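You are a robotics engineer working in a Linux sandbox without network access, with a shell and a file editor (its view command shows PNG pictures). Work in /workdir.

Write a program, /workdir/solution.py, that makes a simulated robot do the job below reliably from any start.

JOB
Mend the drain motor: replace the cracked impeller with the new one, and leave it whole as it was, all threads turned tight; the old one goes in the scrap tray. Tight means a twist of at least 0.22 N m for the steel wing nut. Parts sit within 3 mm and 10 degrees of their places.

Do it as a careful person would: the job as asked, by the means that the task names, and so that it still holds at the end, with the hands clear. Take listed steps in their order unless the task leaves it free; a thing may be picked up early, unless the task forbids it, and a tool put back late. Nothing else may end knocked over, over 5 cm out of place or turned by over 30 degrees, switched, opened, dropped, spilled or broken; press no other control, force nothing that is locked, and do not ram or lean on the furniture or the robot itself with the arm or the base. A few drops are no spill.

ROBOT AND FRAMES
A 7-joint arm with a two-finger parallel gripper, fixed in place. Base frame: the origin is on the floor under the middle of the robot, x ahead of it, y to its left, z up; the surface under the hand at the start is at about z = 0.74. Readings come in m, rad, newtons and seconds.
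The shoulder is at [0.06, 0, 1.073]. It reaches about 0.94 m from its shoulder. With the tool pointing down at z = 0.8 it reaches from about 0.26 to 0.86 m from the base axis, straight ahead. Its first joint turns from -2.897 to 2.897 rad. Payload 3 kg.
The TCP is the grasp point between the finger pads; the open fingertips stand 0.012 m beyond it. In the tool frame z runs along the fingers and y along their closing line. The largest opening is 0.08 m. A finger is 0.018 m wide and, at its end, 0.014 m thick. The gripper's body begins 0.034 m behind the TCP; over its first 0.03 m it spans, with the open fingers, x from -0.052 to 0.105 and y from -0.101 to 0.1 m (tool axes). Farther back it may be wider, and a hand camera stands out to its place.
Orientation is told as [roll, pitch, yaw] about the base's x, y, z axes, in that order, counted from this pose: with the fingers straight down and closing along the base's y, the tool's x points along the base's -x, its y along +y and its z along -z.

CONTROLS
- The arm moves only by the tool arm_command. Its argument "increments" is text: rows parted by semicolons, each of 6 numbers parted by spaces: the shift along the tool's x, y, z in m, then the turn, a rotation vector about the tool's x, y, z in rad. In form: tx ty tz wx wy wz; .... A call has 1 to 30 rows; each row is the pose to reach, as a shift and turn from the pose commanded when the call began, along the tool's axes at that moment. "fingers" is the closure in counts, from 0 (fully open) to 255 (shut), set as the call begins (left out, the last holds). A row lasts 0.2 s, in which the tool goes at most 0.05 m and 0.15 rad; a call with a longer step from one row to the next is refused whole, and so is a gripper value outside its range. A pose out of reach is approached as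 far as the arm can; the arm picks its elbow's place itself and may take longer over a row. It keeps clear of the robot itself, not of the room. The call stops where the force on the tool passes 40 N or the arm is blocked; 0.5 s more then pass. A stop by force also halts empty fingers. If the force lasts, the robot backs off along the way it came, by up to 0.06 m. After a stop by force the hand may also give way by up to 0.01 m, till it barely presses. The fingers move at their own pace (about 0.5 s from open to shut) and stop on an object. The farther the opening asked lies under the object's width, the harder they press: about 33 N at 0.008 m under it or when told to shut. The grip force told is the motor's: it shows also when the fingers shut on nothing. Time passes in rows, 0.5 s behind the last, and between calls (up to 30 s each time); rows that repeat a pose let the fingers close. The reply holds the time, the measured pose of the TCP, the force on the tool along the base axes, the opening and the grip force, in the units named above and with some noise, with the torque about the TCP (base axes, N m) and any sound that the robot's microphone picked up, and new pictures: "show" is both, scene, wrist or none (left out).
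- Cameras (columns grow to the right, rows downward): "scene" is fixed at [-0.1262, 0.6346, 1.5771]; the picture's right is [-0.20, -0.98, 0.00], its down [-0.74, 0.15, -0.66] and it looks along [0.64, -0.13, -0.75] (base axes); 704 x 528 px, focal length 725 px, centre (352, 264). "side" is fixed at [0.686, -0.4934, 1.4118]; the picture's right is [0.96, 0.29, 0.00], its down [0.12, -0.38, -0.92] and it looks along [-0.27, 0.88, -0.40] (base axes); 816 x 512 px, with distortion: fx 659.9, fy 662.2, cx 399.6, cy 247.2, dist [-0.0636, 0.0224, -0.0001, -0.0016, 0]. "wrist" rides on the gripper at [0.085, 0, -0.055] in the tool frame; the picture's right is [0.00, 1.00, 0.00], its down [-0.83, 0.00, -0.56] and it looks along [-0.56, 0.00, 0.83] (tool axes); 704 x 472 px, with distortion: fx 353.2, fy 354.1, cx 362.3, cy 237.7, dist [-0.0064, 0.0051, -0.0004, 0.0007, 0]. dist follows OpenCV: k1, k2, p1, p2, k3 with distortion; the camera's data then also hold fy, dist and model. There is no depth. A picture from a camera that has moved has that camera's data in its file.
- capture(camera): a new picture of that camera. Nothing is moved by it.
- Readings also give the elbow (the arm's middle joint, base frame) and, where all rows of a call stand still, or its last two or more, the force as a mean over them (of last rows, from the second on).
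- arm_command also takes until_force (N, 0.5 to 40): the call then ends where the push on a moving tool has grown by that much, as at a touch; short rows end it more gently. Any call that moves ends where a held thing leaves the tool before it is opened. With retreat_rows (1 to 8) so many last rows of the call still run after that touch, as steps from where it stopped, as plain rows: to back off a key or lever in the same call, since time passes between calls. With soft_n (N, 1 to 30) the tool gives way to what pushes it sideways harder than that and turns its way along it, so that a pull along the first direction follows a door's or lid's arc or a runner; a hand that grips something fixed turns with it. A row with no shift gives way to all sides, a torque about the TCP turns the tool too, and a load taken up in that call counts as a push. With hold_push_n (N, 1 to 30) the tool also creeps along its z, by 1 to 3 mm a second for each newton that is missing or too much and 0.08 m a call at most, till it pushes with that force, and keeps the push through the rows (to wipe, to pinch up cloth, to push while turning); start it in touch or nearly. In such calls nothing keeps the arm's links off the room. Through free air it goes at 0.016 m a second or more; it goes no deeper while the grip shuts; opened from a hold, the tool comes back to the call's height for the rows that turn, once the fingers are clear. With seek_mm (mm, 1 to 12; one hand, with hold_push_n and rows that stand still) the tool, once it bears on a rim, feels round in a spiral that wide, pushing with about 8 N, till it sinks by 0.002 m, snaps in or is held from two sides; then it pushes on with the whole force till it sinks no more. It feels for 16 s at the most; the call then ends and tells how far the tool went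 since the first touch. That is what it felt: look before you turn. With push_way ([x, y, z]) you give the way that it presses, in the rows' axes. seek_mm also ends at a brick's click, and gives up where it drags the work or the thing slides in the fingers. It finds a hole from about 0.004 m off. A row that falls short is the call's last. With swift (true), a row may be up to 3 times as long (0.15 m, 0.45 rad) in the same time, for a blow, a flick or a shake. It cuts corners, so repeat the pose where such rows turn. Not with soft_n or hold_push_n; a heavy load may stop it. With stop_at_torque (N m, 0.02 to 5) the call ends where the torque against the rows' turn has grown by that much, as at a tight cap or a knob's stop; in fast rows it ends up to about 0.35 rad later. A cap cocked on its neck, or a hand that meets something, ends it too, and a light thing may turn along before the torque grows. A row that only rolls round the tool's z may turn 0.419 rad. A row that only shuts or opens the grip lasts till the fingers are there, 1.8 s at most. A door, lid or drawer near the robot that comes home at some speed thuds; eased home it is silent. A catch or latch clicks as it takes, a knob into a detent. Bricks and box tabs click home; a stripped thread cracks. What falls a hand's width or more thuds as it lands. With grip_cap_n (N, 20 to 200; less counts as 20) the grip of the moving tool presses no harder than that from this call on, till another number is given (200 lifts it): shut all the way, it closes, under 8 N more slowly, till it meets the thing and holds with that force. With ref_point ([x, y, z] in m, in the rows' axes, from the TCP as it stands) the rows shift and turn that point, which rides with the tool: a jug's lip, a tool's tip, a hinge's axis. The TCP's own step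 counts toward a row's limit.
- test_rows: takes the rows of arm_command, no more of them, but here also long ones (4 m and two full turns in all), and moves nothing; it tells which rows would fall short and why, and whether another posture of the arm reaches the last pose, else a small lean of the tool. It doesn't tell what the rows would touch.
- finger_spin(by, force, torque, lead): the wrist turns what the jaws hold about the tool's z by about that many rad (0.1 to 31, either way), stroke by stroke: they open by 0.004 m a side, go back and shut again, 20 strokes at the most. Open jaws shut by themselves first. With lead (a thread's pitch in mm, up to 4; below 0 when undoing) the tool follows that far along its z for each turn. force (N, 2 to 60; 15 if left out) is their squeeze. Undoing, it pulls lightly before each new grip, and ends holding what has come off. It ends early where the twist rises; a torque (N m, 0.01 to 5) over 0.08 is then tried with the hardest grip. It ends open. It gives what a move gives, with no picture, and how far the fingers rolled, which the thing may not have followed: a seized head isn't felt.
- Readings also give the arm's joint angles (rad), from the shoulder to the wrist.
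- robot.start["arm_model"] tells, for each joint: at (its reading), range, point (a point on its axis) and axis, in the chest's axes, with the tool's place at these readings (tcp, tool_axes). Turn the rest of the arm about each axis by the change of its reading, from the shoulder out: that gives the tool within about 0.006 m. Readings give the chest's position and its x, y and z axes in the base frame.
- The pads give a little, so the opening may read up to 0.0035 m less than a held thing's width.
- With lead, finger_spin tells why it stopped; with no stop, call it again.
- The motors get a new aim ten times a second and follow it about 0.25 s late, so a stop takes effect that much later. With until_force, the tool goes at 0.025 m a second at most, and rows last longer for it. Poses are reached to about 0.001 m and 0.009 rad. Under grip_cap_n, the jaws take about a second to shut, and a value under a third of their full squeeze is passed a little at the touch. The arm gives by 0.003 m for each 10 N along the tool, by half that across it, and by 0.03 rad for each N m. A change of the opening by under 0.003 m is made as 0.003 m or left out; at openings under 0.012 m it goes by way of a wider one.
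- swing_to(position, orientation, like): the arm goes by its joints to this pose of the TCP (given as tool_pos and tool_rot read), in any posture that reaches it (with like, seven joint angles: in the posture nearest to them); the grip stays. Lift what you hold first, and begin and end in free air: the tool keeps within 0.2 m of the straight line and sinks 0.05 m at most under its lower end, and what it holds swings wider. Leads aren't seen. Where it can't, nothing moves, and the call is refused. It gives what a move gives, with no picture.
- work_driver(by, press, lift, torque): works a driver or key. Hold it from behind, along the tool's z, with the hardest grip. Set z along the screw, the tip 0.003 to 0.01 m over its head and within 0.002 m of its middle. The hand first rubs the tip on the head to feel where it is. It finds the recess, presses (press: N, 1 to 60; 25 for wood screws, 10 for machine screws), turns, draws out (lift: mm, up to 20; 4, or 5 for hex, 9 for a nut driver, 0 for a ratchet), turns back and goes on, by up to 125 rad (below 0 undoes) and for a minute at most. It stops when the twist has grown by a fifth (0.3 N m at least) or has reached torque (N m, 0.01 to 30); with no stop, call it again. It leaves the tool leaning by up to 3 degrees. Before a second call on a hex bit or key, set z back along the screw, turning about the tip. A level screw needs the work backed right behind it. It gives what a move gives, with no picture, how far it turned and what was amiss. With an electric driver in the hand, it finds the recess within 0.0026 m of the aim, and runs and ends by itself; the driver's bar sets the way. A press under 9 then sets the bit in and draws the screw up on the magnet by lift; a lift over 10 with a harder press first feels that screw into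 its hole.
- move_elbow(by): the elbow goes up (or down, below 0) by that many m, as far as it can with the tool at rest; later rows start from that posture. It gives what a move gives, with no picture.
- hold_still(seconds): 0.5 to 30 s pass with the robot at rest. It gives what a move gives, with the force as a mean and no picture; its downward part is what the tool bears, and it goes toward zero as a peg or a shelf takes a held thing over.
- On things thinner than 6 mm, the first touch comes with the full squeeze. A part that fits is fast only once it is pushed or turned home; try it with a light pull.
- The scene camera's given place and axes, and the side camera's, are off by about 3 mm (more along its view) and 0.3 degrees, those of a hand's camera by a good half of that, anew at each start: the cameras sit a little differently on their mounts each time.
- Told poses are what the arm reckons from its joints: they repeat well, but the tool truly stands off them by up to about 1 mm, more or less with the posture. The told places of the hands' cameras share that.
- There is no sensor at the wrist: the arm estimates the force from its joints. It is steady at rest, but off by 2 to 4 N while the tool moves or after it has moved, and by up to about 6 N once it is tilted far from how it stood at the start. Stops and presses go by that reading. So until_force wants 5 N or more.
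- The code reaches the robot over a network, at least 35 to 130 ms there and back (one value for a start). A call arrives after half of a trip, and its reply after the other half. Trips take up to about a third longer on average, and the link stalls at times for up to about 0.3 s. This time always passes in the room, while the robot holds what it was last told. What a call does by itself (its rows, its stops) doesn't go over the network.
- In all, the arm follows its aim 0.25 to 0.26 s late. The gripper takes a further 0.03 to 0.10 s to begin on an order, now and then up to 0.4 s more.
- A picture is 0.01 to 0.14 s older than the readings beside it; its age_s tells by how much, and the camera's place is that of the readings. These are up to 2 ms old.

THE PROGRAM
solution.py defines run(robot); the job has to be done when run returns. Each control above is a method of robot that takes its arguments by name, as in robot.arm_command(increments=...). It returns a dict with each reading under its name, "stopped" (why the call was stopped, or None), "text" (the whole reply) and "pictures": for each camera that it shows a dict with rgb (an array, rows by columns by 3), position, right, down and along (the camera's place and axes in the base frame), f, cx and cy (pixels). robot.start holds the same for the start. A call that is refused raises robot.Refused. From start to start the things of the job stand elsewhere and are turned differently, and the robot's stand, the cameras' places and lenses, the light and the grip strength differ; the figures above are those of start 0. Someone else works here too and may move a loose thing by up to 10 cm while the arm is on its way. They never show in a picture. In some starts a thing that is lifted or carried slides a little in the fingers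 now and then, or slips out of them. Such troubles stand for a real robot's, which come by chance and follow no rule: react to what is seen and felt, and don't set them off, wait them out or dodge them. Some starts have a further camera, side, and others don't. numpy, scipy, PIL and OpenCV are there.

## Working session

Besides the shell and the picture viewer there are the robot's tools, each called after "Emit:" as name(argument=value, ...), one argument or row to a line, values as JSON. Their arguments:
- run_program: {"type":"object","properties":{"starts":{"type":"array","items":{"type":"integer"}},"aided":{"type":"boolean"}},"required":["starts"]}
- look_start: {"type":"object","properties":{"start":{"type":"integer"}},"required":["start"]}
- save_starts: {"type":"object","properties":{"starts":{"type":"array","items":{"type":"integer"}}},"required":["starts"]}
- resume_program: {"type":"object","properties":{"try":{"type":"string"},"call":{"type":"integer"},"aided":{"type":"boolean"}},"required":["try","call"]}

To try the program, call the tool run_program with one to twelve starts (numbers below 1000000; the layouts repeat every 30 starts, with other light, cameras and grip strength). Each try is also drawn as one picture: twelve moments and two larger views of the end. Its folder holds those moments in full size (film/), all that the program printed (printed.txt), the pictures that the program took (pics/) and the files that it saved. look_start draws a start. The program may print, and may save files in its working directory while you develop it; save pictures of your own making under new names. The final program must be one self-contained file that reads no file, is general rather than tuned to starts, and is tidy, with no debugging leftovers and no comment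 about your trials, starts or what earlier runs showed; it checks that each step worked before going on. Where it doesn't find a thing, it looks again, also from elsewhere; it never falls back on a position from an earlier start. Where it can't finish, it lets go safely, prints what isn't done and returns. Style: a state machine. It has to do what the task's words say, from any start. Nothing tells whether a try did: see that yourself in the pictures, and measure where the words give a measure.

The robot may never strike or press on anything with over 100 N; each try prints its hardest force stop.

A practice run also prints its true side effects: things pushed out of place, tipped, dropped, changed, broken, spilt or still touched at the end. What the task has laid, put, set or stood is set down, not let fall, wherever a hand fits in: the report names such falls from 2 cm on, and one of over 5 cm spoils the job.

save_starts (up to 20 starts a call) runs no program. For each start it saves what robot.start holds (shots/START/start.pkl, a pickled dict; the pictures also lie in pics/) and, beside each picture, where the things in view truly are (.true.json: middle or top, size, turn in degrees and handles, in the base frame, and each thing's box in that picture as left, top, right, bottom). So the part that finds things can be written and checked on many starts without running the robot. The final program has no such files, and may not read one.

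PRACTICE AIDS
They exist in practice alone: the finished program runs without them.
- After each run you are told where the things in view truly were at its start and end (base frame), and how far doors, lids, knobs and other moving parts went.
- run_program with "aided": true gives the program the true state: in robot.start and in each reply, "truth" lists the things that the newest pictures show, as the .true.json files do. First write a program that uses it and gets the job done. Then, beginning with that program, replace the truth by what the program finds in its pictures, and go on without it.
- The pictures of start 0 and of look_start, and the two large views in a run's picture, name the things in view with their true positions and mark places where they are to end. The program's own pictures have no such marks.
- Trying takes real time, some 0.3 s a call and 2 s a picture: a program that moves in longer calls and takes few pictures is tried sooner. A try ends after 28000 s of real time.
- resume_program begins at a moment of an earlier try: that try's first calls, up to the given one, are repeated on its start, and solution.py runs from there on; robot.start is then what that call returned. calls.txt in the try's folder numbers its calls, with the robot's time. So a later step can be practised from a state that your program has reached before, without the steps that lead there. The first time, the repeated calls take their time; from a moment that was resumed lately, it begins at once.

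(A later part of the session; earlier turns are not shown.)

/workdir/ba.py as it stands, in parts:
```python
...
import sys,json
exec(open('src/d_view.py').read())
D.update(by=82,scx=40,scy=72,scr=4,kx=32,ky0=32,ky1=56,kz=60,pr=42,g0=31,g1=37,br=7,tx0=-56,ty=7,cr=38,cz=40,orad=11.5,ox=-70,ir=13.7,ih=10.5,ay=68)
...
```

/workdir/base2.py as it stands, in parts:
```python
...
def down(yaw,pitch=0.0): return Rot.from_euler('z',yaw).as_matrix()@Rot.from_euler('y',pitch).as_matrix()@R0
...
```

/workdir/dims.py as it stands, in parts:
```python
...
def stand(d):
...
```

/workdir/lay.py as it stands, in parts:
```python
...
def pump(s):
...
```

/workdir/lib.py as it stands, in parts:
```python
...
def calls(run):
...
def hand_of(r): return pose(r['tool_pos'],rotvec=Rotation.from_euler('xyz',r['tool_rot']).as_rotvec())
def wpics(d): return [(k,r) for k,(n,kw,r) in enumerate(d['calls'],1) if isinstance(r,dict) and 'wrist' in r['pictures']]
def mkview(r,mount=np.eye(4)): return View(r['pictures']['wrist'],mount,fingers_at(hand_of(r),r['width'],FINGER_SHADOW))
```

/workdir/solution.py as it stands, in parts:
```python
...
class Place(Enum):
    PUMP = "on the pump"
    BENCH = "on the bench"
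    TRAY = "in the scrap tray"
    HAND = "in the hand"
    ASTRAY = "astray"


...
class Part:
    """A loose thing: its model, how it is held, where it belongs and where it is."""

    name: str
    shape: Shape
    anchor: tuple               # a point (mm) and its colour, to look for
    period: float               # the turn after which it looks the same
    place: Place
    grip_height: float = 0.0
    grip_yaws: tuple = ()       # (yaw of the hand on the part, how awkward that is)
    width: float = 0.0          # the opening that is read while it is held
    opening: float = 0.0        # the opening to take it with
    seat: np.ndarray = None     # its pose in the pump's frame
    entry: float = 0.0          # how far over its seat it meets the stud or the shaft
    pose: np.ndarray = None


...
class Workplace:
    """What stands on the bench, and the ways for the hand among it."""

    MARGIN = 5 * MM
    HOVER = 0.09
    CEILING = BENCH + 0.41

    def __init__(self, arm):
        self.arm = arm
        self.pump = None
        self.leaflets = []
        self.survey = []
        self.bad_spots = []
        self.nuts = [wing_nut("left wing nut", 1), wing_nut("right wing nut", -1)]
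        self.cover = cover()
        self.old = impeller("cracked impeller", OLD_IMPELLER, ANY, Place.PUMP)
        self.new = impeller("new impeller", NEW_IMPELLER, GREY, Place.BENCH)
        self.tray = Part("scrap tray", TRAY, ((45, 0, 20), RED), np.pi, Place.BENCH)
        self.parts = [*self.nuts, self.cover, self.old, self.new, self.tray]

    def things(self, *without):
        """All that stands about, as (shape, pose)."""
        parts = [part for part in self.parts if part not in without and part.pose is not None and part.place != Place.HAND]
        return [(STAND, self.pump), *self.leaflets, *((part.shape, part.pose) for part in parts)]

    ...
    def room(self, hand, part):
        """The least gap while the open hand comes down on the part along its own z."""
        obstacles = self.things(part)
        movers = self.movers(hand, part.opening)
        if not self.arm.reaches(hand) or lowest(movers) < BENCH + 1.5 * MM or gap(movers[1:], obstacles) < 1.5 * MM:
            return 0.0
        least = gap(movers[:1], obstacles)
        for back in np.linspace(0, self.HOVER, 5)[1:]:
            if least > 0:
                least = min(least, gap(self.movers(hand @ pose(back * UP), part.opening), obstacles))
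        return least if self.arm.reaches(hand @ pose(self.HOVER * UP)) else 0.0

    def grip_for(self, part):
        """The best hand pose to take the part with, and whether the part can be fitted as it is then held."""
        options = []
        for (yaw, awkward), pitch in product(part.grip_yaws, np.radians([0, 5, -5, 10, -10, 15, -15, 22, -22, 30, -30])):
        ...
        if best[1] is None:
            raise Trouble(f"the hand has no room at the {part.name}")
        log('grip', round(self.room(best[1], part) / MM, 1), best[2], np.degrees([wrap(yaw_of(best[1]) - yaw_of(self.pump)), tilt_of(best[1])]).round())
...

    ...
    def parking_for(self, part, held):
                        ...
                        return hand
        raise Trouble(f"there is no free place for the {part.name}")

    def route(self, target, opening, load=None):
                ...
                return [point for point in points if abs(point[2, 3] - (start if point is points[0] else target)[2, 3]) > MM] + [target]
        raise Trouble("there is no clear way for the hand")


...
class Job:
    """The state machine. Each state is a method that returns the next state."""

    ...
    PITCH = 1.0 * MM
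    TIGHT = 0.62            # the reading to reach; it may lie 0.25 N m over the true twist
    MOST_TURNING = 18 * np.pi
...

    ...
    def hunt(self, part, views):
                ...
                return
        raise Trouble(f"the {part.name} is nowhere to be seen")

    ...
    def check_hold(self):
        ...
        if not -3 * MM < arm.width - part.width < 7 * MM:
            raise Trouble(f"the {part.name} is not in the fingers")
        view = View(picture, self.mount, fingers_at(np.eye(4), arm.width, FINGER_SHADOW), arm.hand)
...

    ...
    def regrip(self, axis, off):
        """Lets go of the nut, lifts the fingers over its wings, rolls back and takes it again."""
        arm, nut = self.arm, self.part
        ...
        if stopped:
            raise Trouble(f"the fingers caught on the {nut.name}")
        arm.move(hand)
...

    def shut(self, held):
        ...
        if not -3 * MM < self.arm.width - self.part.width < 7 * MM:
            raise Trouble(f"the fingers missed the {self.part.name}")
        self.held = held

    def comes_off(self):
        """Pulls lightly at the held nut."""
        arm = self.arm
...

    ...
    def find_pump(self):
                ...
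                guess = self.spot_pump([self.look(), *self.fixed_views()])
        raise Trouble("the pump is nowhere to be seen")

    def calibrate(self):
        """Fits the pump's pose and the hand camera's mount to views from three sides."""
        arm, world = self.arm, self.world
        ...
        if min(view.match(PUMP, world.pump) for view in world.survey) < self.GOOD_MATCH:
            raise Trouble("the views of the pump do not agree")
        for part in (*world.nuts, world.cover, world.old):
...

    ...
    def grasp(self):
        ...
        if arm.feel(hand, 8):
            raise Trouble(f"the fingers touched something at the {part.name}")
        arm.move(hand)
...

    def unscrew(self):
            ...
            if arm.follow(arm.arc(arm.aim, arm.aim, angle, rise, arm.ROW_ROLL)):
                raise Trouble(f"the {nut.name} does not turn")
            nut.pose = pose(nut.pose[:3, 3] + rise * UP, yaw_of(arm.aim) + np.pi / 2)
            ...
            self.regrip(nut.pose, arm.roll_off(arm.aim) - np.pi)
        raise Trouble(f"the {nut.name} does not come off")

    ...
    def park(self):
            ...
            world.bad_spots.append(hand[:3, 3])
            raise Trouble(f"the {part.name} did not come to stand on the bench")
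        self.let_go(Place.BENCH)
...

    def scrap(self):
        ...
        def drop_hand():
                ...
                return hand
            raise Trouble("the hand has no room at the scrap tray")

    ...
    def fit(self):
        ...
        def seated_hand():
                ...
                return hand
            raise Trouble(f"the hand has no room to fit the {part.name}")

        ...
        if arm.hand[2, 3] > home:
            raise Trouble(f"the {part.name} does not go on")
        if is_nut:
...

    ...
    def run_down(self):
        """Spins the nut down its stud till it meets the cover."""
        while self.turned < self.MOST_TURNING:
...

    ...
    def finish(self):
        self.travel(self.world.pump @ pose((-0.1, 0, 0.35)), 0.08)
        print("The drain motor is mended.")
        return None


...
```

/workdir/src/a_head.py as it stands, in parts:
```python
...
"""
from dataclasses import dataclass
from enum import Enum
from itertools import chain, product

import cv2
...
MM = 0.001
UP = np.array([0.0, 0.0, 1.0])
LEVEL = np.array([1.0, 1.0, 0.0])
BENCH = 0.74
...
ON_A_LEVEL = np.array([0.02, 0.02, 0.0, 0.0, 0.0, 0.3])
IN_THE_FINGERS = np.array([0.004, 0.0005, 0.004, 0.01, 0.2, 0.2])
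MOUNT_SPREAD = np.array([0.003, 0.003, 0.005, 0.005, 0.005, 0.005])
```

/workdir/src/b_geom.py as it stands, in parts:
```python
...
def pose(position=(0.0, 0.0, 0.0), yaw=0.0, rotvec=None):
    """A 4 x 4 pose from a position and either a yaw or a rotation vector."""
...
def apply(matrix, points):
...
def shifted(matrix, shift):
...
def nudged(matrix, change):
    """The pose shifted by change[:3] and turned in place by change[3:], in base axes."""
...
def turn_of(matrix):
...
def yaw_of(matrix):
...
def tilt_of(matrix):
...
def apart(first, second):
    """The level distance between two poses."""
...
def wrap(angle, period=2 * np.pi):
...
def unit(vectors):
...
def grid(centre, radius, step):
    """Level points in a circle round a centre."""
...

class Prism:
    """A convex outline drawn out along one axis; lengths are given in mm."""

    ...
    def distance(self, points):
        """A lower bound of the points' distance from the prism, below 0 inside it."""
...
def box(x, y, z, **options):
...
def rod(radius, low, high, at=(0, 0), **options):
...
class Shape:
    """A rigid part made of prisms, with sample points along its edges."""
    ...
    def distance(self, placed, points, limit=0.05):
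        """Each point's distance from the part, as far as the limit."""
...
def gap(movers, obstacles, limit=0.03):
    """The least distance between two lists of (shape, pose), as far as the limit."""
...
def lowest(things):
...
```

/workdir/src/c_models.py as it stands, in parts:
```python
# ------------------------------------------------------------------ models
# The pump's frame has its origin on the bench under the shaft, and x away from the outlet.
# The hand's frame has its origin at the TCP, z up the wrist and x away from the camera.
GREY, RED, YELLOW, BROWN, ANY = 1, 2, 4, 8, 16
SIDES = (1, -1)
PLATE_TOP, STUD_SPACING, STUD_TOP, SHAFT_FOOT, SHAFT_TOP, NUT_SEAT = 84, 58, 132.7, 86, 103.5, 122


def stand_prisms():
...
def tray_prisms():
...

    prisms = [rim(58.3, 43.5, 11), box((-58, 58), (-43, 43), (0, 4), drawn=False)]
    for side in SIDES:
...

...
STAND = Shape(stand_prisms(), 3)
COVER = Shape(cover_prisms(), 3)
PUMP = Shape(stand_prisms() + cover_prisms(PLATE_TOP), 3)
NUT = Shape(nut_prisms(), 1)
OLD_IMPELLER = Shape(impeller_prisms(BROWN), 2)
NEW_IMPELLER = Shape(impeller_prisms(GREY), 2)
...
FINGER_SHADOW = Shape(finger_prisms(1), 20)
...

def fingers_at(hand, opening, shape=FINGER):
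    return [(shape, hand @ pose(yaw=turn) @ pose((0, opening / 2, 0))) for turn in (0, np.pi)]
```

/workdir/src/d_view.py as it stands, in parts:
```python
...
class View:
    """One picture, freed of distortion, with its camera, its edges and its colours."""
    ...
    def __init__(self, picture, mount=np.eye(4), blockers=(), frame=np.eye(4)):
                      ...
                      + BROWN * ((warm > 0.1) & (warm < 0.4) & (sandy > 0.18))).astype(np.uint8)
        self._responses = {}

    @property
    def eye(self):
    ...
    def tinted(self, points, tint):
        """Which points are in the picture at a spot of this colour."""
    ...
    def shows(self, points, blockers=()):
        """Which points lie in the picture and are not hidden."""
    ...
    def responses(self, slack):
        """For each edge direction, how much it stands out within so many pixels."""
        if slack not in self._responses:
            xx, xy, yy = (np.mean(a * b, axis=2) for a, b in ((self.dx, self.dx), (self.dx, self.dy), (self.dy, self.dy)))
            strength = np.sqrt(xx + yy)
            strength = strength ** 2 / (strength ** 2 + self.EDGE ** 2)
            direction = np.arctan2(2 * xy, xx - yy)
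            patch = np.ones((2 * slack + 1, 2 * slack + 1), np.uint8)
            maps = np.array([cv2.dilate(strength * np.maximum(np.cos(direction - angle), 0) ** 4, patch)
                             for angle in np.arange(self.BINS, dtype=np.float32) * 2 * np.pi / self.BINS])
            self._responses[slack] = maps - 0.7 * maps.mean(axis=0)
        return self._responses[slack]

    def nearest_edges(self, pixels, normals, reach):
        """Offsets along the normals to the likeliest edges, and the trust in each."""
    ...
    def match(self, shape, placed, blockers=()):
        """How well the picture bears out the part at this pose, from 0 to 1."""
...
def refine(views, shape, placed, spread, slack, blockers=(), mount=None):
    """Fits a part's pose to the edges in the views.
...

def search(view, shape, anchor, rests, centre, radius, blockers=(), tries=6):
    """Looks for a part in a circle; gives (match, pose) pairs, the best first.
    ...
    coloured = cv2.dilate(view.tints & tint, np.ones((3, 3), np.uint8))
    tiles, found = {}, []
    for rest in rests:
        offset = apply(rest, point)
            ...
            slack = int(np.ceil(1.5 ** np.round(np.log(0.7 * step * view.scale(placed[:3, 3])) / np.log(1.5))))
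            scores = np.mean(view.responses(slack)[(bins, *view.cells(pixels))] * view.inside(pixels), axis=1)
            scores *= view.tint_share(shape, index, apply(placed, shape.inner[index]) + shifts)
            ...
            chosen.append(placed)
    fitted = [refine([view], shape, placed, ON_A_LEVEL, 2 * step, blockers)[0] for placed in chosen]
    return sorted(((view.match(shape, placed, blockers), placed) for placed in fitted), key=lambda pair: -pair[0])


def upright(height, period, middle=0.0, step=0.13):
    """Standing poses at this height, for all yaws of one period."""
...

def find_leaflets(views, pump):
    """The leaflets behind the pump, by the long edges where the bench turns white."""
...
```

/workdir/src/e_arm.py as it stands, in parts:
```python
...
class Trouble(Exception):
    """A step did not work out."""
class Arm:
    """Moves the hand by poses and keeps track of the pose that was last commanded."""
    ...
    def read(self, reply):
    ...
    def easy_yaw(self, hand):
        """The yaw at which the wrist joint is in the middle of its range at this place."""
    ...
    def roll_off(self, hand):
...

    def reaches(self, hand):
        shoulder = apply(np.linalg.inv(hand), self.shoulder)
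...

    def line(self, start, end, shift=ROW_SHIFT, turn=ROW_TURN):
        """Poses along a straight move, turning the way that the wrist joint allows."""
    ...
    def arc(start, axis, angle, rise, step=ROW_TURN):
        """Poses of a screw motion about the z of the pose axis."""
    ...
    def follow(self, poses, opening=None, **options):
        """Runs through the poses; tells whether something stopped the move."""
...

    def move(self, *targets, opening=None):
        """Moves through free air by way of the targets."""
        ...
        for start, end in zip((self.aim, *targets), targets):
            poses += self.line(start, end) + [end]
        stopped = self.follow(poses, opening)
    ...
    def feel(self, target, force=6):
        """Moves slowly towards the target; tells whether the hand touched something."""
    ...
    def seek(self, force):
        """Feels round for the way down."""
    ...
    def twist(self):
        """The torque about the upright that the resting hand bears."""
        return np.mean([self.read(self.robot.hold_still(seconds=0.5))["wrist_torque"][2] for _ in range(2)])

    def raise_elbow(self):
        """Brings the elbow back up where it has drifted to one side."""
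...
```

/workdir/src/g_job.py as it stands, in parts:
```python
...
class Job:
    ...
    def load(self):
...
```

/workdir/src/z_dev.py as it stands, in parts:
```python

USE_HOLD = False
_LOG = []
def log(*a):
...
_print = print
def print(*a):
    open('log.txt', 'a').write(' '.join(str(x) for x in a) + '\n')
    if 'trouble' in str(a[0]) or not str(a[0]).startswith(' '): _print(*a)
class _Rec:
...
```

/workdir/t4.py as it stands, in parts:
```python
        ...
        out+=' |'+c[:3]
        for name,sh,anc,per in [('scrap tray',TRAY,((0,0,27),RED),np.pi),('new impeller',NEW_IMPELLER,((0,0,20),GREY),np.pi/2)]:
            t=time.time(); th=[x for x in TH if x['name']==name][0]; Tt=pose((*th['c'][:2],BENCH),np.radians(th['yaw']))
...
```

View /workdir/runs/016_start0/film.png

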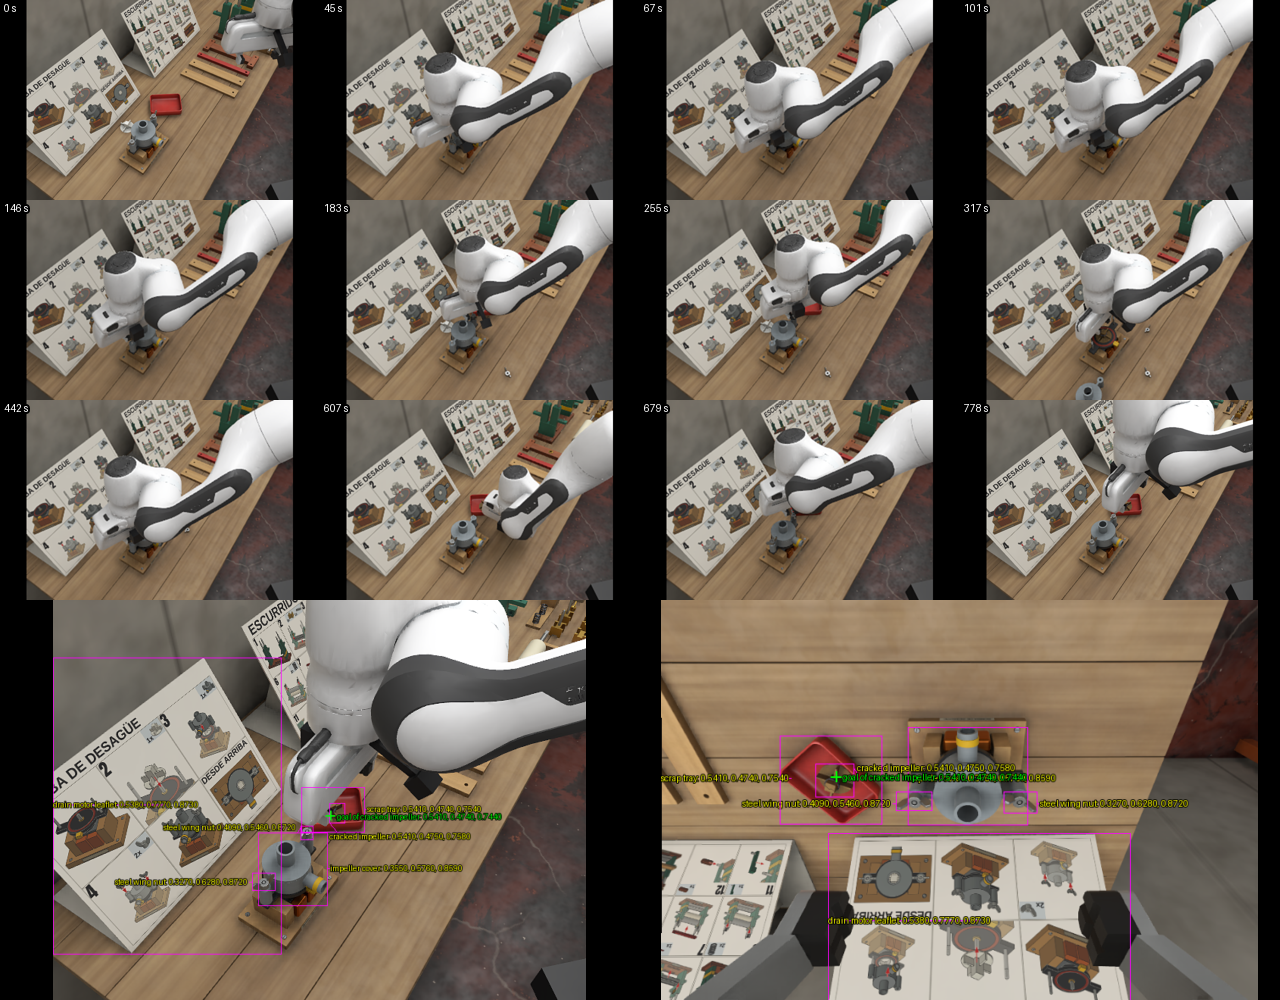

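```bash
cd /workdir && cat > mkds.py <<'EOF'
# collects wrist pictures with truth into a light data set
from lib import *
import lay,glob,pickle,os
def calib(d,s):
    W=wpics(d); C,y=lay.pump(s%30)
    V=[mkview(r) for k,r in W[:4]]
    return refine(V,PUMP,pose((*C,BENCH),y),ON_A_LEVEL,8*MM,mount=np.eye(4))
if __name__=='__main__':
  out=[]
  for run in sorted(glob.glob('runs/016_start*')):
    s=int(run.split('start')[1]); d=calls(run[5:]); P,M=calib(d,s)
    for k,r in wpics(d):
        if r['width']<0.028: continue
        H=hand_of(r)
        for t in r['truth']:
            if 'nut' in t['name'] and np.linalg.norm(np.array(t['centre'])[:2]-H[:2,3])<0.02:
                r=dict(r); r['pictures']={'wrist':dict(r['pictures']['wrist'])}
                out.append((s,k,P,M,r,t))
  for o in out: o[4]['pictures']['wrist']['rgb']=cv2.imencode('.png',o[4]['pictures']['wrist']['rgb'])[1]
  pickle.dump(out,open('ds_nut.pkl','wb')); print(len(out))
EOF
python3 mkds.py
cat > t15.py <<'EOF'
from lib import *
D=cam.load('ds_nut.pkl'); R=[]; t0=time.time()
for s,k,P,M,r,t in D:
    r['pictures']['wrist']['rgb']=cv2.imdecode(r['pictures']['wrist']['rgb'],1)
    v=mkview(r,M); z=BENCH if t['centre'][2]<0.8 else BENCH+0.122
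    T=pose((*t['centre'][:2],z),np.radians(t['yaw']-90)); B=[(STAND,P)]+([(COVER,P@pose(0.084*UP))] if z>0.8 else [])
    best=max(v.match(NUT,refine([v],NUT,shifted(T,np.array([dx,dy,0])*MM),ON_A_LEVEL*0.1,0.5*MM,B)[0],B) for dx in (-1,0,1) for dy in (-1,0,1))
    m,F=search(v,NUT,((0,0,12),ANY),upright(z,np.pi),T[:3,3]+[0.002,0.001,0],0.012,B)[0]
    R.append((s,k,z>0.8,best,m,apart(F,T)/MM,np.degrees(wrap(yaw_of(F)-yaw_of(T),np.pi))))
R=np.array(R,float)
print(R[(R[:,3]-R[:,4]>0.06)|(np.abs(R[:,6])>4)].round(2)); print(np.percentile(R[:,3:],[0,5,50,95,100],axis=0).round(2),time.time()-t0)
EOF
python3 t15.py
```

```text
76
[[  0.    11.     1.     0.66   0.54   1.23 -19.87]
 [ 10.    11.     1.     0.71   0.52   1.23 -20.54]
 [ 11.    11.     1.     0.64   0.54   0.08 -17.53]
 [ 12.    11.     1.     0.68   0.54   0.98 -20.25]
 [ 13.    11.     1.     0.67   0.56   1.34 -19.9 ]
 [  2.    11.     1.     0.67   0.54   2.75   5.73]
 [  5.    11.     1.     0.69   0.55   0.95 -17.88]
 [  7.    11.     1.     0.7    0.59   0.44 -13.3 ]
 [  8.    11.     1.     0.7    0.58   0.57 -19.8 ]
 [  8.    86.     0.     0.67   0.48   0.51  10.9 ]
 [  9.    11.     1.     0.62   0.55   0.5  -17.35]]
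[[  0.53   0.48   0.05 -20.54]
 [  0.6    0.53   0.13 -19.82]
 [  0.68   0.67   0.9    0.03]
 [  0.76   0.75   1.57   1.25]
 [  0.78   0.78   2.75  10.9 ]] 34.92544198036194
```

```bash
cd /workdir && python3 - <<'EOF'
p='src/d_view.py'; s=open(p).read()
s=s.replace("""    fitted = [refine([view], shape, placed, ON_A_LEVEL, 2 * step, blockers)[0] for placed in chosen]
    return sorted(((view.match(shape, placed, blockers), placed) for placed in fitted), key=lambda pair: -pair[0])
""","""    fits = best_fits(view, shape, chosen, ON_A_LEVEL, 2 * step, blockers)
    turned = [placed @ pose(yaw=yaw) for _, placed in fits[:1] for yaw in np.arange(-3, 4) * 0.12]
    return best_fits(view, shape, turned, ON_A_LEVEL, step, blockers)[:1] + fits[1:]
""")
s=s.replace('''def search(view''','''def best_fits(view, shape, guesses, spread, slack, blockers=()):
    """Refines each guess; gives (match, pose) pairs, the best first."""
    fits = [refine([view], shape, guess, spread, slack, blockers)[0] for guess in guesses]
    return sorted(((view.match(shape, placed, blockers), placed) for placed in fits), key=lambda pair: -pair[0])


def search(view''')
s=s.replace("placed @ pose(yaw=yaw) for _, placed in fits[:1]","nudged(placed, np.r_[0, 0, 0, yaw * UP]) for _, placed in fits[:1]")
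open(p,'w').write(s)
EOF
python3 t15.py
```

```text
[[ 2.   11.    1.    0.67  0.53  2.82  5.53]]
[[ 0.53  0.53  0.05 -1.43]
 [ 0.6   0.57  0.16 -0.99]
 [ 0.68  0.68  0.88  0.2 ]
 [ 0.76  0.75  1.58  1.26]
 [ 0.78  0.79  2.82  5.53]] 43.15469741821289
```

```bash
cd /workdir && python3 - <<'EOF'
p='src/d_view.py'; s=open(p).read()
a=s.index("    turned = [nudged(placed"); b=s.index("def upright")
s=s[:a]+'''    for changes in (np.outer(np.arange(-3, 4) * 0.12, np.eye(6)[5]), np.pad(grid((0, 0), 2.2 * step, 1.5 * step), [(0, 0), (0, 3)])):
        nearby = [nudged(placed, change) for _, placed in fits[:1] for change in changes]
        fits[:1] = best_fits(view, shape, nearby, ON_A_LEVEL, step, blockers)[:1]
    return fits


'''+s[b:]
open(p,'w').write(s)
EOF
python3 t15.py
```

```text
[]
[[ 0.53  0.52  0.04 -1.47]
 [ 0.6   0.58  0.2  -1.02]
 [ 0.68  0.68  0.87  0.27]
 [ 0.76  0.75  1.48  1.24]
 [ 0.78  0.78  1.94  1.99]] 52.18468976020813
```

```bash
cd /workdir && cp -r src src_v1 && cat > src/f_plan.py <<'EOF'


# ------------------------------------------------------------------- parts

class Place(Enum):
    PUMP = "fast on the pump"
    STUD = "loose on its stud"
    BENCH = "on the bench"
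    TRAY = "in the scrap tray"
    HAND = "in the hand"
    ASTRAY = "astray"
    LOST = "not found"


@dataclass
class Grip:
    """A way to hold a part: the hand's pose in the part's frame, and the part's width there."""

    hand: np.ndarray
    width: float
    awkward: float      # below 1 where the part can be fitted in this grip

    @property
    def opening(self):
        return self.width + 17 * MM

    @property
    def plain(self):
        return self.awkward < 1


def grips_at(point, yaws, width, awkward):
    return [Grip(pose(np.array(point) * MM, np.radians(yaw)), width * MM, awkward) for yaw in yaws]


@dataclass(eq=False)
class Part:
    """A loose thing: its model, how it is held, where it belongs and where it is."""

    name: str
    shape: Shape
    anchor: tuple               # a point (mm) and its colour, to look for
    period: float               # the turn after which it looks the same
    place: Place
    grips: list = ()
    sides: tuple = ()           # the sides it can fall on: tilt and azimuth in degrees
    seat: np.ndarray = None     # its pose in the pump's frame
    entry: float = 0.0          # how far over its seat it meets the stud or the shaft
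    pose: np.ndarray = None

    def middle(self, placed):
        return apply(placed, self.shape.high[2] / 2 * UP)

    def rests(self, height):
        """The poses in which it can lie on a surface at this height."""
        rests = all_round(pose(height * UP), self.period)
        for tilt, azimuth in np.radians(self.sides).reshape(-1, 2):
            tipped = pose(rotvec=(0, tilt, 0)) @ pose(yaw=-azimuth)
            rests += all_round(shifted(tipped, (height - lowest([(self.shape, tipped)])) * UP), step=0.2)
        return rests


def wing_nut(name, side):
    grips = grips_at((0, 0, 15), (90, -90), 13.5, 0) + grips_at((0, 0, 16), (0, 180), 38, 1.5)
    return Part(name, NUT, ((0, 0, 12), ANY), np.pi, Place.PUMP, grips, ((90, 0), (120, 0)),
                pose(np.array([0, side * STUD_SPACING, NUT_SEAT]) * MM), (STUD_TOP - NUT_SEAT) * MM)


def impeller(name, shape, tint, place):
    grips = grips_at((0, 0, 28.5), range(0, 360, 90), 14.8, 0) + grips_at((0, 0, 3), range(0, 360, 45), 52, 2)
    grips += grips_at((0, 0, 28.5), (yaw for yaw in range(0, 360, 6) if yaw % 90), 20, 1)
    return Part(name, shape, ((0, 0, 20), tint), np.pi / 2, place, grips, ((123, 45), (144, 0), (180, 0), (91, 0)),
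                pose(SHAFT_FOOT * MM * UP), (SHAFT_TOP - SHAFT_FOOT) * MM)


def cover():
    grips = [grip for yaw in range(-180, 180, 15) for grip in grips_at((0, 0, 58), [yaw], 27, abs(yaw) / 240)]
    grips += grips_at((-52, 0, 18), (0, 180), 22, 2)
    sides = [(180, 0), (127, 0), (90, 0)]
    for side in SIDES:
        grips += grips_at((0, side * STUD_SPACING, 19), (90, -90), 20, 2)
        sides += [(135, side * 140), (129, side * 32), (90, side * 28), (90, side * 130)]
    return Part("cover", COVER, ((0, 0, 45), GREY), 2 * np.pi, Place.PUMP, grips, tuple(sides),
                pose(PLATE_TOP * MM * UP), (STUD_TOP - PLATE_TOP) * MM)


# ---------------------------------------------------------------- planning

class Workplace:
    """What stands on the bench, and the ways for the hand among it."""

    MARGIN = 5 * MM
    HOVER = 0.09
    CEILING = BENCH + 0.41
    STANCES = [pose(rotvec=(0, np.radians(lean), 0)) for lean in (0, 5, -5, 10, -10, 15, -15, 22, -22, 30, -30, 40, 48)]
    PERCHES = (PLATE_TOP, SHAFT_TOP, NUT_SEAT, STUD_TOP)

    def __init__(self, arm):
        self.arm = arm
        self.pump = None
        self.leaflets = []
        self.survey = []
        self.failed_hands = []
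        self.false_sightings = []
        self.nuts = [wing_nut("left wing nut", 1), wing_nut("right wing nut", -1)]
        self.cover = cover()
        self.old = impeller("cracked impeller", OLD_IMPELLER, ANY, Place.PUMP)
        self.new = impeller("new impeller", NEW_IMPELLER, GREY, Place.LOST)
        self.tray = Part("scrap tray", TRAY, ((45, 0, 20), RED), np.pi, Place.LOST)
        self.parts = [*self.nuts, self.cover, self.old, self.tray, self.new]

    def others(self, part=None):
        return [other for other in self.parts if other is not part and other.place not in (Place.HAND, Place.LOST)]

    def things(self, without=None):
        """All that stands about, as (shape, pose)."""
        return [(STAND, self.pump), *self.leaflets, *((part.shape, part.pose) for part in self.others(without))]

    def is_over_pump(self, placed):
        return apart(placed, self.pump) < 0.1 and placed[2, 3] > BENCH + 0.06

    def is_in_tray(self, part):
        return self.tray.place == Place.BENCH and np.all(
            np.abs(apply(np.linalg.inv(self.tray.pose), part.middle(part.pose))) < TRAY.high)

    def is_vacant(self, part, placed):
        """Tells whether the part may be at this pose, as no other thing is."""
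        middle = part.middle(placed)
        return STAND.distance(self.pump, middle[None])[0] > -4 * MM and all(
            np.linalg.norm(other.middle(other.pose) - middle) > 0.015
            for other in self.others(part) if other is not self.tray and part is not self.tray)

    def find(self, view, part, rests, centre, radius):
        found = search(view, part.shape, part.anchor, rests, centre, radius, self.things(part))
        return [pair for pair in found if self.is_vacant(part, pair[1])]

    def locate(self, part, views, centre, radius):
        """The likeliest pose of a part that may lie anyhow, and how well two of the views bear it out."""
        perches = [rest for height in self.PERCHES for rest in part.rests(BENCH + height * MM)]
        guesses = []
        for view in views:
            guesses += self.find(view, part, part.rests(BENCH), centre, radius)[:3]
            if part.grips and np.linalg.norm((centre - self.pump[:3, 3]) * LEVEL) < radius:
                guesses += self.find(view, part, perches, self.pump[:3, 3], 0.07)[:3]
        best, things = (0.0, None), self.things(part)
        for _, placed in guesses:
            for slack in (6 * MM, 2 * MM):
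                placed = refine(views, part.shape, placed, ANY_WAY, slack, things)[0]
            match = np.mean(sorted(view.match(part.shape, placed, things) for view in views)[-2:])
            log('  cand', round(float(_), 2), round(float(match), 2), part.middle(placed).round(3), np.degrees(tilt_of(placed)).round())
            match -= 0.05 * sum(apart(placed, other) < 0.01 for other in self.false_sightings)
            if match > best[0] and self.is_vacant(part, placed):
                best = (match, placed)
        return best

    def settle(self, part, placed):
        """Takes a measured pose for a part and works out which place that is."""
        upright = tilt_of(placed) < 0.15
        bottom = lowest([(part.shape, placed)])
        part.pose, part.place = placed, Place.ASTRAY
        if part is self.tray or (bottom < BENCH + 5 * MM and not self.is_in_tray(part)):
            part.pose = shifted(placed, (BENCH - bottom) * UP)
            if upright or part is self.tray:
                part.pose, part.place = pose(placed[:3, 3] * LEVEL + BENCH * UP, yaw_of(placed)), Place.BENCH
        elif part is self.old and self.is_in_tray(part):
            part.place = Place.TRAY
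        elif upright and apart(placed, self.pump @ part.seat) < 3 * MM:
            off = np.linalg.inv(self.pump @ part.seat) @ placed
            if part in self.nuts and off[2, 3] < part.entry + 3 * MM:
                part.pose, part.place = self.pump @ part.seat @ pose(max(0, off[2, 3]) * UP, yaw_of(off)), Place.STUD
            elif abs(off[2, 3]) < 3 * MM and abs(wrap(yaw_of(off), part.period)) < 0.1:
                part.pose, part.place = self.pump @ part.seat, Place.PUMP

    def movers(self, hand, opening, load=None):
        """The fingers, the hand, the wrist and the load, which is a shape and its pose in the hand."""
        return [*fingers_at(hand, opening), (HAND, hand), (WRIST, self.arm.wrist(hand)),
                *([(load[0], hand @ load[1])] if load else [])]

    def room(self, hand, opening, part):
        """The least gap while the open hand comes down on the part along its own z."""
        obstacles = self.things(part)
        movers = self.movers(hand, opening)
        if not all(self.arm.reaches(hand @ pose(back * UP)) for back in (0, self.HOVER)):
            return 0.0
        if lowest(movers[:2]) < BENCH + 1.9 * MM or lowest(movers[2:]) < BENCH + self.MARGIN:
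            return 0.0
        least = gap(movers[2:], obstacles)
        if least <= 0 or gap(movers[:2], obstacles) < 1.5 * MM:
            return 0.0
        for back in np.linspace(0, self.HOVER, 5)[1:]:
            least = min(least, gap(self.movers(hand @ pose(back * UP), opening), obstacles))
        return least

    def effort(self, hand):
        """What speaks against a hand pose: a long roll of the wrist, or a failure there."""
        failures = sum(np.abs(hand - other)[:3, :3].max() < 0.2 and apart(hand, other) < 0.02 for other in self.failed_hands)
        return 0.05 * abs(self.arm.roll_off(hand) - self.arm.roll_off(self.arm.aim)) + 0.7 * failures

    def grip_options(self, part):
        """(cost, grip) for the ways to take the part as it lies."""
        grips, back = list(part.grips), np.linalg.inv(part.pose)
        if part.place in (Place.PUMP, Place.STUD):
            return [(grip.awkward + self.effort(part.pose @ grip.hand), grip) for grip in grips if grip.plain]
        for turn in all_round(np.eye(4), step=0.27):
            corners = apply(turn.T @ part.pose, part.shape.corners)
            low, high = corners.min(axis=0), corners.max(axis=0)
            grips.append(Grip(back @ turn @ pose((low + high) / 2), (high - low)[1], 8))
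        options = []
        for grip in grips:
            jaws = part.pose @ grip.hand
            if abs(jaws[2, 1]) > 0.35 or grip.opening > 0.08:
                continue
            steepest = jaws @ pose(rotvec=(0, np.arctan2(jaws[2, 0], jaws[2, 2]), 0))
            for stance in self.STANCES:
                hand = steepest @ stance
                held = np.linalg.inv(back @ hand)
                tipped = min(tilt_of(other @ held) for other in self.STANCES if other[0, 2] > -0.4)
                for rise in np.array([0, 4, 7, 9.7]) * MM:
                    plain = part.place == Place.BENCH and rise == 0 and tilt_of(stance) == 0
                    awkward = grip.awkward if plain else max(1, grip.awkward) + tilt_of(stance) + 30 * rise + 4 * tipped
                    options.append((awkward + self.effort(hand), Grip(back @ shifted(hand, rise * UP), grip.width, awkward)))
        return options

    def grip_for(self, part):
        """The best way to take the part."""
        best, itself = (np.inf, None), [(part.shape, part.pose)]
        for cost, grip in sorted(self.grip_options(part), key=lambda option: option[0]):
            if cost >= best[0]:
                break
            hand = part.pose @ grip.hand
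            room = self.room(hand, grip.opening, part)
            cost += 200 * max(0, 0.012 - room)
            if room > 3 * MM and cost < best[0] and all(
                    gap(self.movers(hand @ pose(back * UP), opening), itself) > 0
                    for back, opening in ((0, grip.width + 4 * MM), (0, grip.opening), (0.02, grip.opening))):
                best = (cost, grip)
        if best[1] is None:
            raise Trouble(f"the hand has no room at the {part.name}")
        hand = part.pose @ best[1].hand
        log('grip', part.name, 'room', round(self.room(hand, best[1].opening, part) / MM, 1), 'awk', round(best[1].awkward, 2), 'w', round(best[1].width / MM), np.degrees([wrap(yaw_of(hand) - yaw_of(self.pump)), -np.arcsin(hand[2, 0])]).round())
        return best[1]

    def roomy(self, hands, opening, part):
        return (hand for hand in sorted(hands, key=self.effort) if self.room(hand, opening, part) > self.MARGIN)

    def seating_for(self, part, held, opening):
        """A hand pose that brings the held part to its seat."""
        seat = self.pump @ part.seat
        yaws = np.arange(0, 2 * np.pi, part.period)
        if part in self.nuts:
            yaws = [self.arm.easy_yaw(seat) + np.pi / 2 + yaw_of(held) - yaw_of(seat)]
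        for hand in self.roomy([seat @ pose(yaw=yaw) @ np.linalg.inv(held) for yaw in yaws], opening, part):
            return hand
        raise Trouble(f"the hand has no room to fit the {part.name}")

    def placings(self, part, held, opening, spots):
        """Hand poses that set the held part down on one of the spots, those first that leave it most upright."""
        for stance in sorted(self.STANCES, key=lambda stance: tilt_of(stance @ held) + 0.5 * tilt_of(stance)):
            bottom = min(lowest([(part.shape, stance @ held)]), lowest(fingers_at(stance, opening)) - 2 * MM)
            centred = shifted(stance, -part.middle(stance @ held) * LEVEL - bottom * UP)
            for spot in spots:
                yield from self.roomy([shifted(hand, spot) for hand in all_round(centred, step=0.27)], opening, part)

    def scrapping_for(self, held, opening):
        """A hand pose that sets the held cracked impeller down in the tray."""
        spots = apply(self.tray.pose, np.array([(0, 0, TRAY_FLOOR), (15, 0, TRAY_FLOOR), (-15, 0, TRAY_FLOOR)]) * MM)
        for hand in self.placings(self.old, held, opening, spots):
            return hand
        raise Trouble("the hand has no room at the scrap tray")

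    def claims(self, part):
        """The room that the hand will need at the other things on the bench."""
        movers = []
        for other in self.others(part):
            with suppress(Trouble):
                if other is self.tray and self.old.place != Place.TRAY:
                    grip = self.old.grips[0]
                    movers += self.movers(self.scrapping_for(np.linalg.inv(grip.hand), grip.opening), grip.opening)
                elif other.grips and other.place == Place.BENCH:
                    grip = self.grip_for(other)
                    movers += self.movers(other.pose @ grip.hand, grip.opening)
        return movers

    def is_bare(self, points):
        blockers = [(PUMP, self.pump), *self.leaflets]
        return np.any([view.tinted(points, BROWN) & view.shows(points, blockers) for view in self.survey], axis=0)

    def free_spots(self, part):
        """Bare places on the bench that the part fits on, the handiest first."""
        spots = grid(self.pump[:3, 3], 0.3, 15 * MM) + BENCH * UP
        size = np.linalg.norm(part.shape.corners[:, :2], axis=1).max()
        room = np.min([shape.distance(where, spots + 5 * MM * UP, 0.2) for shape, where in self.things(part)], axis=0)
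        spots = spots[room > size + 0.02]
        cost = np.abs(np.linalg.norm(spots - self.pump[:3, 3], axis=1) - 0.17)
        cost += 2 * np.maximum(0, np.linalg.norm((spots - self.arm.shoulder) * LEVEL, axis=1) - 0.68)
        for other in self.others(part):
            wanted = 0.19 if self.cover in (part, other) else 0.13 if other is self.tray else 0.08
            if not self.is_over_pump(other.pose):
                cost += 5 * np.maximum(0, wanted - np.linalg.norm((spots - other.pose[:3, 3]) * LEVEL, axis=1))
        for hand in self.failed_hands:
            cost += np.linalg.norm(spots - hand[:3, 3], axis=1) < size + 0.03
        patch = grid((0, 0), max(size + 0.015, 0.05), 8 * MM)
        return (spot for spot in spots[np.argsort(cost)] if np.mean(self.is_bare(spot + patch)) > 0.95)

    def parking_for(self, part, held, opening):
        """A hand pose that stands the held part on the bench, where it is easy to take again and in nobody's way."""
        spots, claims = list(islice(self.free_spots(part), 60)), self.claims(part)
        for wanted in (3 * self.MARGIN, self.MARGIN):
            for hand in islice(self.placings(part, held, opening, spots), 400):
                stood = self.stood(part, hand @ held, BENCH)
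                if gap([(part.shape, stood)], claims) > wanted - self.MARGIN and any(
                        self.room(stood @ grip.hand, grip.opening, part) > wanted for grip in part.grips if grip.awkward < 0.2):
                    return hand
        raise Trouble(f"there is no free place for the {part.name}")

    @staticmethod
    def stood(part, placed, floor):
        """The pose that a part takes when it is let go and comes to stand."""
        return pose(part.middle(placed) * LEVEL + floor * UP, yaw_of(placed))

    def clearance(self, hand, opening, load):
        movers = self.movers(hand, opening, load)
        return min(gap(movers, self.things()), lowest(movers) - BENCH)

    def route(self, target, opening, load=None):
        """Waypoints to the target: straight if it is near, or else up, across at the lowest clear height, and down."""
        start = self.arm.aim
        ends = [self.clearance(hand, opening, load) for hand in (start, target)]
        wanted = min([3 * self.MARGIN, *(0.7 * room for room in ends if room > 0)])
        ways = [[start, target]] if np.linalg.norm(target[:3, 3] - start[:3, 3]) < 0.07 else []
        for height in np.arange(max(start[2, 3], target[2, 3]), self.CEILING + 0.03, 0.02):
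            ways.append([*(shifted(hand, (height - hand[2, 3]) * UP) for hand in (start, target)), target])
        for way in ways:
            hands = [hand for leg in zip(way, way[1:]) for hand in self.arm.line(*leg, shift=0.015, turn=0.15)]
            if all(self.clearance(hand, opening, load) > wanted for hand in hands):
                return [point for point, before in zip(way, (start, *way)) if not np.allclose(point, before)] or [target]
        raise Trouble("there is no clear way for the hand")
EOF
cat > src/g_job.py <<'EOF'


# ----------------------------------------------------------- state machine

class Job:
    """The state machine. Each state is a method that returns the next state."""

    GOOD_MATCH, SURE_MATCH = 0.45, 0.6
    CLOSE = 0.035           # the height over a grip for the last look
    EMPTY = 1.2 * MM        # an opening below this holds nothing
    HOLD_NOISE = np.array([1.8 * MM, 1.8 * MM, 1.8 * MM, 0.12, 0.12, 0.12])
    PITCH = 1.0 * MM
    MOST_HALF_TURNS = 20
    TIGHT = 0.45            # N m: twice what is asked, as the torque is only estimated
    MOST_STEPS, MOST_TROUBLES = 500, 25

    def __init__(self, robot):
        self.robot = robot
        self.arm = Arm(robot)
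        self.world = Workplace(self.arm)
        self.mount = np.eye(4)
        self.part = self.goal = None        # the part at work and the place it is to go to
        self.grip = self.held = None        # how it is taken, and its pose in the hand while it is held
        self.planned = None                 # the hand pose that the present step is making for

    def run(self):
        state, troubles = self.find_pump, 0
        for _ in range(self.MOST_STEPS):
            log_state(self, state)
            try:
                state = state()
            except (Trouble, self.robot.Refused) as trouble:
                print(f"Trouble: {trouble}.")
                state, troubles = self.recover, troubles + 1
            if state is None:
                return
            if troubles == self.MOST_TROUBLES:
                break
        self.give_up()

    # ------------------------------------------------------------- looking

    def look(self):
        picture = self.arm.picture()
        blockers = fingers_at(self.arm.hand, self.arm.width, FINGER_SHADOW)
        if self.held is not None:
            blockers.append((self.part.shape, self.arm.hand @ self.held))
        return View(picture, self.mount, blockers)

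    def fixed_views(self):
        for name in self.robot.start["pictures"]:
            if name != "wrist":
                yield View(self.robot.capture(camera=name)["pictures"][name])

    def spot_pump(self, views):
        found = [pair for view in views for pair in search(
            view, PUMP, ((-60, 0, 106), YELLOW), all_round(pose(BENCH * UP)), self.arm.shoulder, 0.9)[:1]]
        match, placed = max(found, key=itemgetter(0), default=(0, None))
        return placed if match > self.GOOD_MATCH else None

    def look_round(self, centre):
        """Views of a place from three sides."""
        arm, world, views = self.arm, self.world, []
        for turn in np.array([1.9, 0.0, -1.9]) * np.copysign(1, arm.roll_off(arm.aim)):
            for height, nearer in product((0.23, 0.32), (0.0, 0.06, 0.12)):
                over = pose(centre * LEVEL + (BENCH + height) * UP + nearer * unit((arm.shoulder - centre) * LEVEL))
                hand = over @ pose(yaw=arm.easy_yaw(over) + turn) @ pose((-0.03, 0, 0))
                if arm.reaches(hand) and world.clearance(hand, 0.08, self.load) > 0.025:
                    self.travel(hand, 0.08 if self.held is None else None)
                    views.append(self.look())
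                    break
        return views

    def sight(self, part, view):
        """Brings the part's pose up to date; tells whether it is about where it was thought to be."""
        before = part.pose
        rests = all_round(shifted(before, -before[:3, 3] * LEVEL), part.period if tilt_of(before) < 0.01 else 2 * np.pi)
        found = self.world.find(view, part, rests, before[:3, 3], 0.012)[:1]
        if part.place == Place.BENCH and not (found and found[0][0] > self.SURE_MATCH):
            found += self.world.find(view, part, rests, before[:3, 3], 0.15)[:1]
        match, placed = max(found, key=itemgetter(0), default=(0, None))
        log('sight', part.name, [round(float(m), 2) for m, _ in found], found and ((placed - before)[:2, 3] / MM).round(1), found and np.degrees(turn_of(placed @ np.linalg.inv(before))[2]).round(1))
        fixed = part.place in (Place.PUMP, Place.STUD)
        if match < self.GOOD_MATCH or (fixed and apart(placed, before) > 3.5 * MM):
            self.world.false_sightings.append(before)
            part.place = Place.LOST
            return False
        part.pose = shifted(placed, (before - placed)[:3, 3]) if fixed else placed
        return apart(part.pose, before) < 6 * MM and np.linalg.norm(turn_of(placed @ np.linalg.inv(before))) < 0.2

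    def check_hold(self):
        """Makes sure that the part is in the fingers and measures whether it has slid in them."""
        arm, part = self.arm, self.part
        picture = arm.picture()
        if arm.width < self.EMPTY:
            raise Trouble(f"the {part.name} is not in the fingers")
        view = View(picture, self.mount, fingers_at(np.eye(4), arm.width, FINGER_SHADOW), arm.hand)
        guesses = [shifted(self.held, -slide * MM * arm.hand[2, :3]) for slide in (0, 2, 4, 6, 9, 12, 16)]
        match, held = best_fits(view, part.shape, guesses, IN_THE_FINGERS, 2 * MM)[0]
        change = np.r_[(held - self.held)[:3, 3], turn_of(held @ np.linalg.inv(self.held))]
        log('hold', part.name, round(float(match), 2), (change[:3] / MM).round(1), change[3:].round(2), arm.width, 'SLID' if np.any(np.abs(change) > self.HOLD_NOISE) else '')
        if match > self.GOOD_MATCH:
            self.held = nudged(self.held, change * (np.abs(change) > self.HOLD_NOISE))
        if match < self.GOOD_MATCH or tilt_of(self.held) > 0.1 or abs(arm.width - self.grip.width) > 3 * MM:
            self.grip = replace(self.grip, awkward=1)

    # ------------------------------------------------------------ handling

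    @property
    def load(self):
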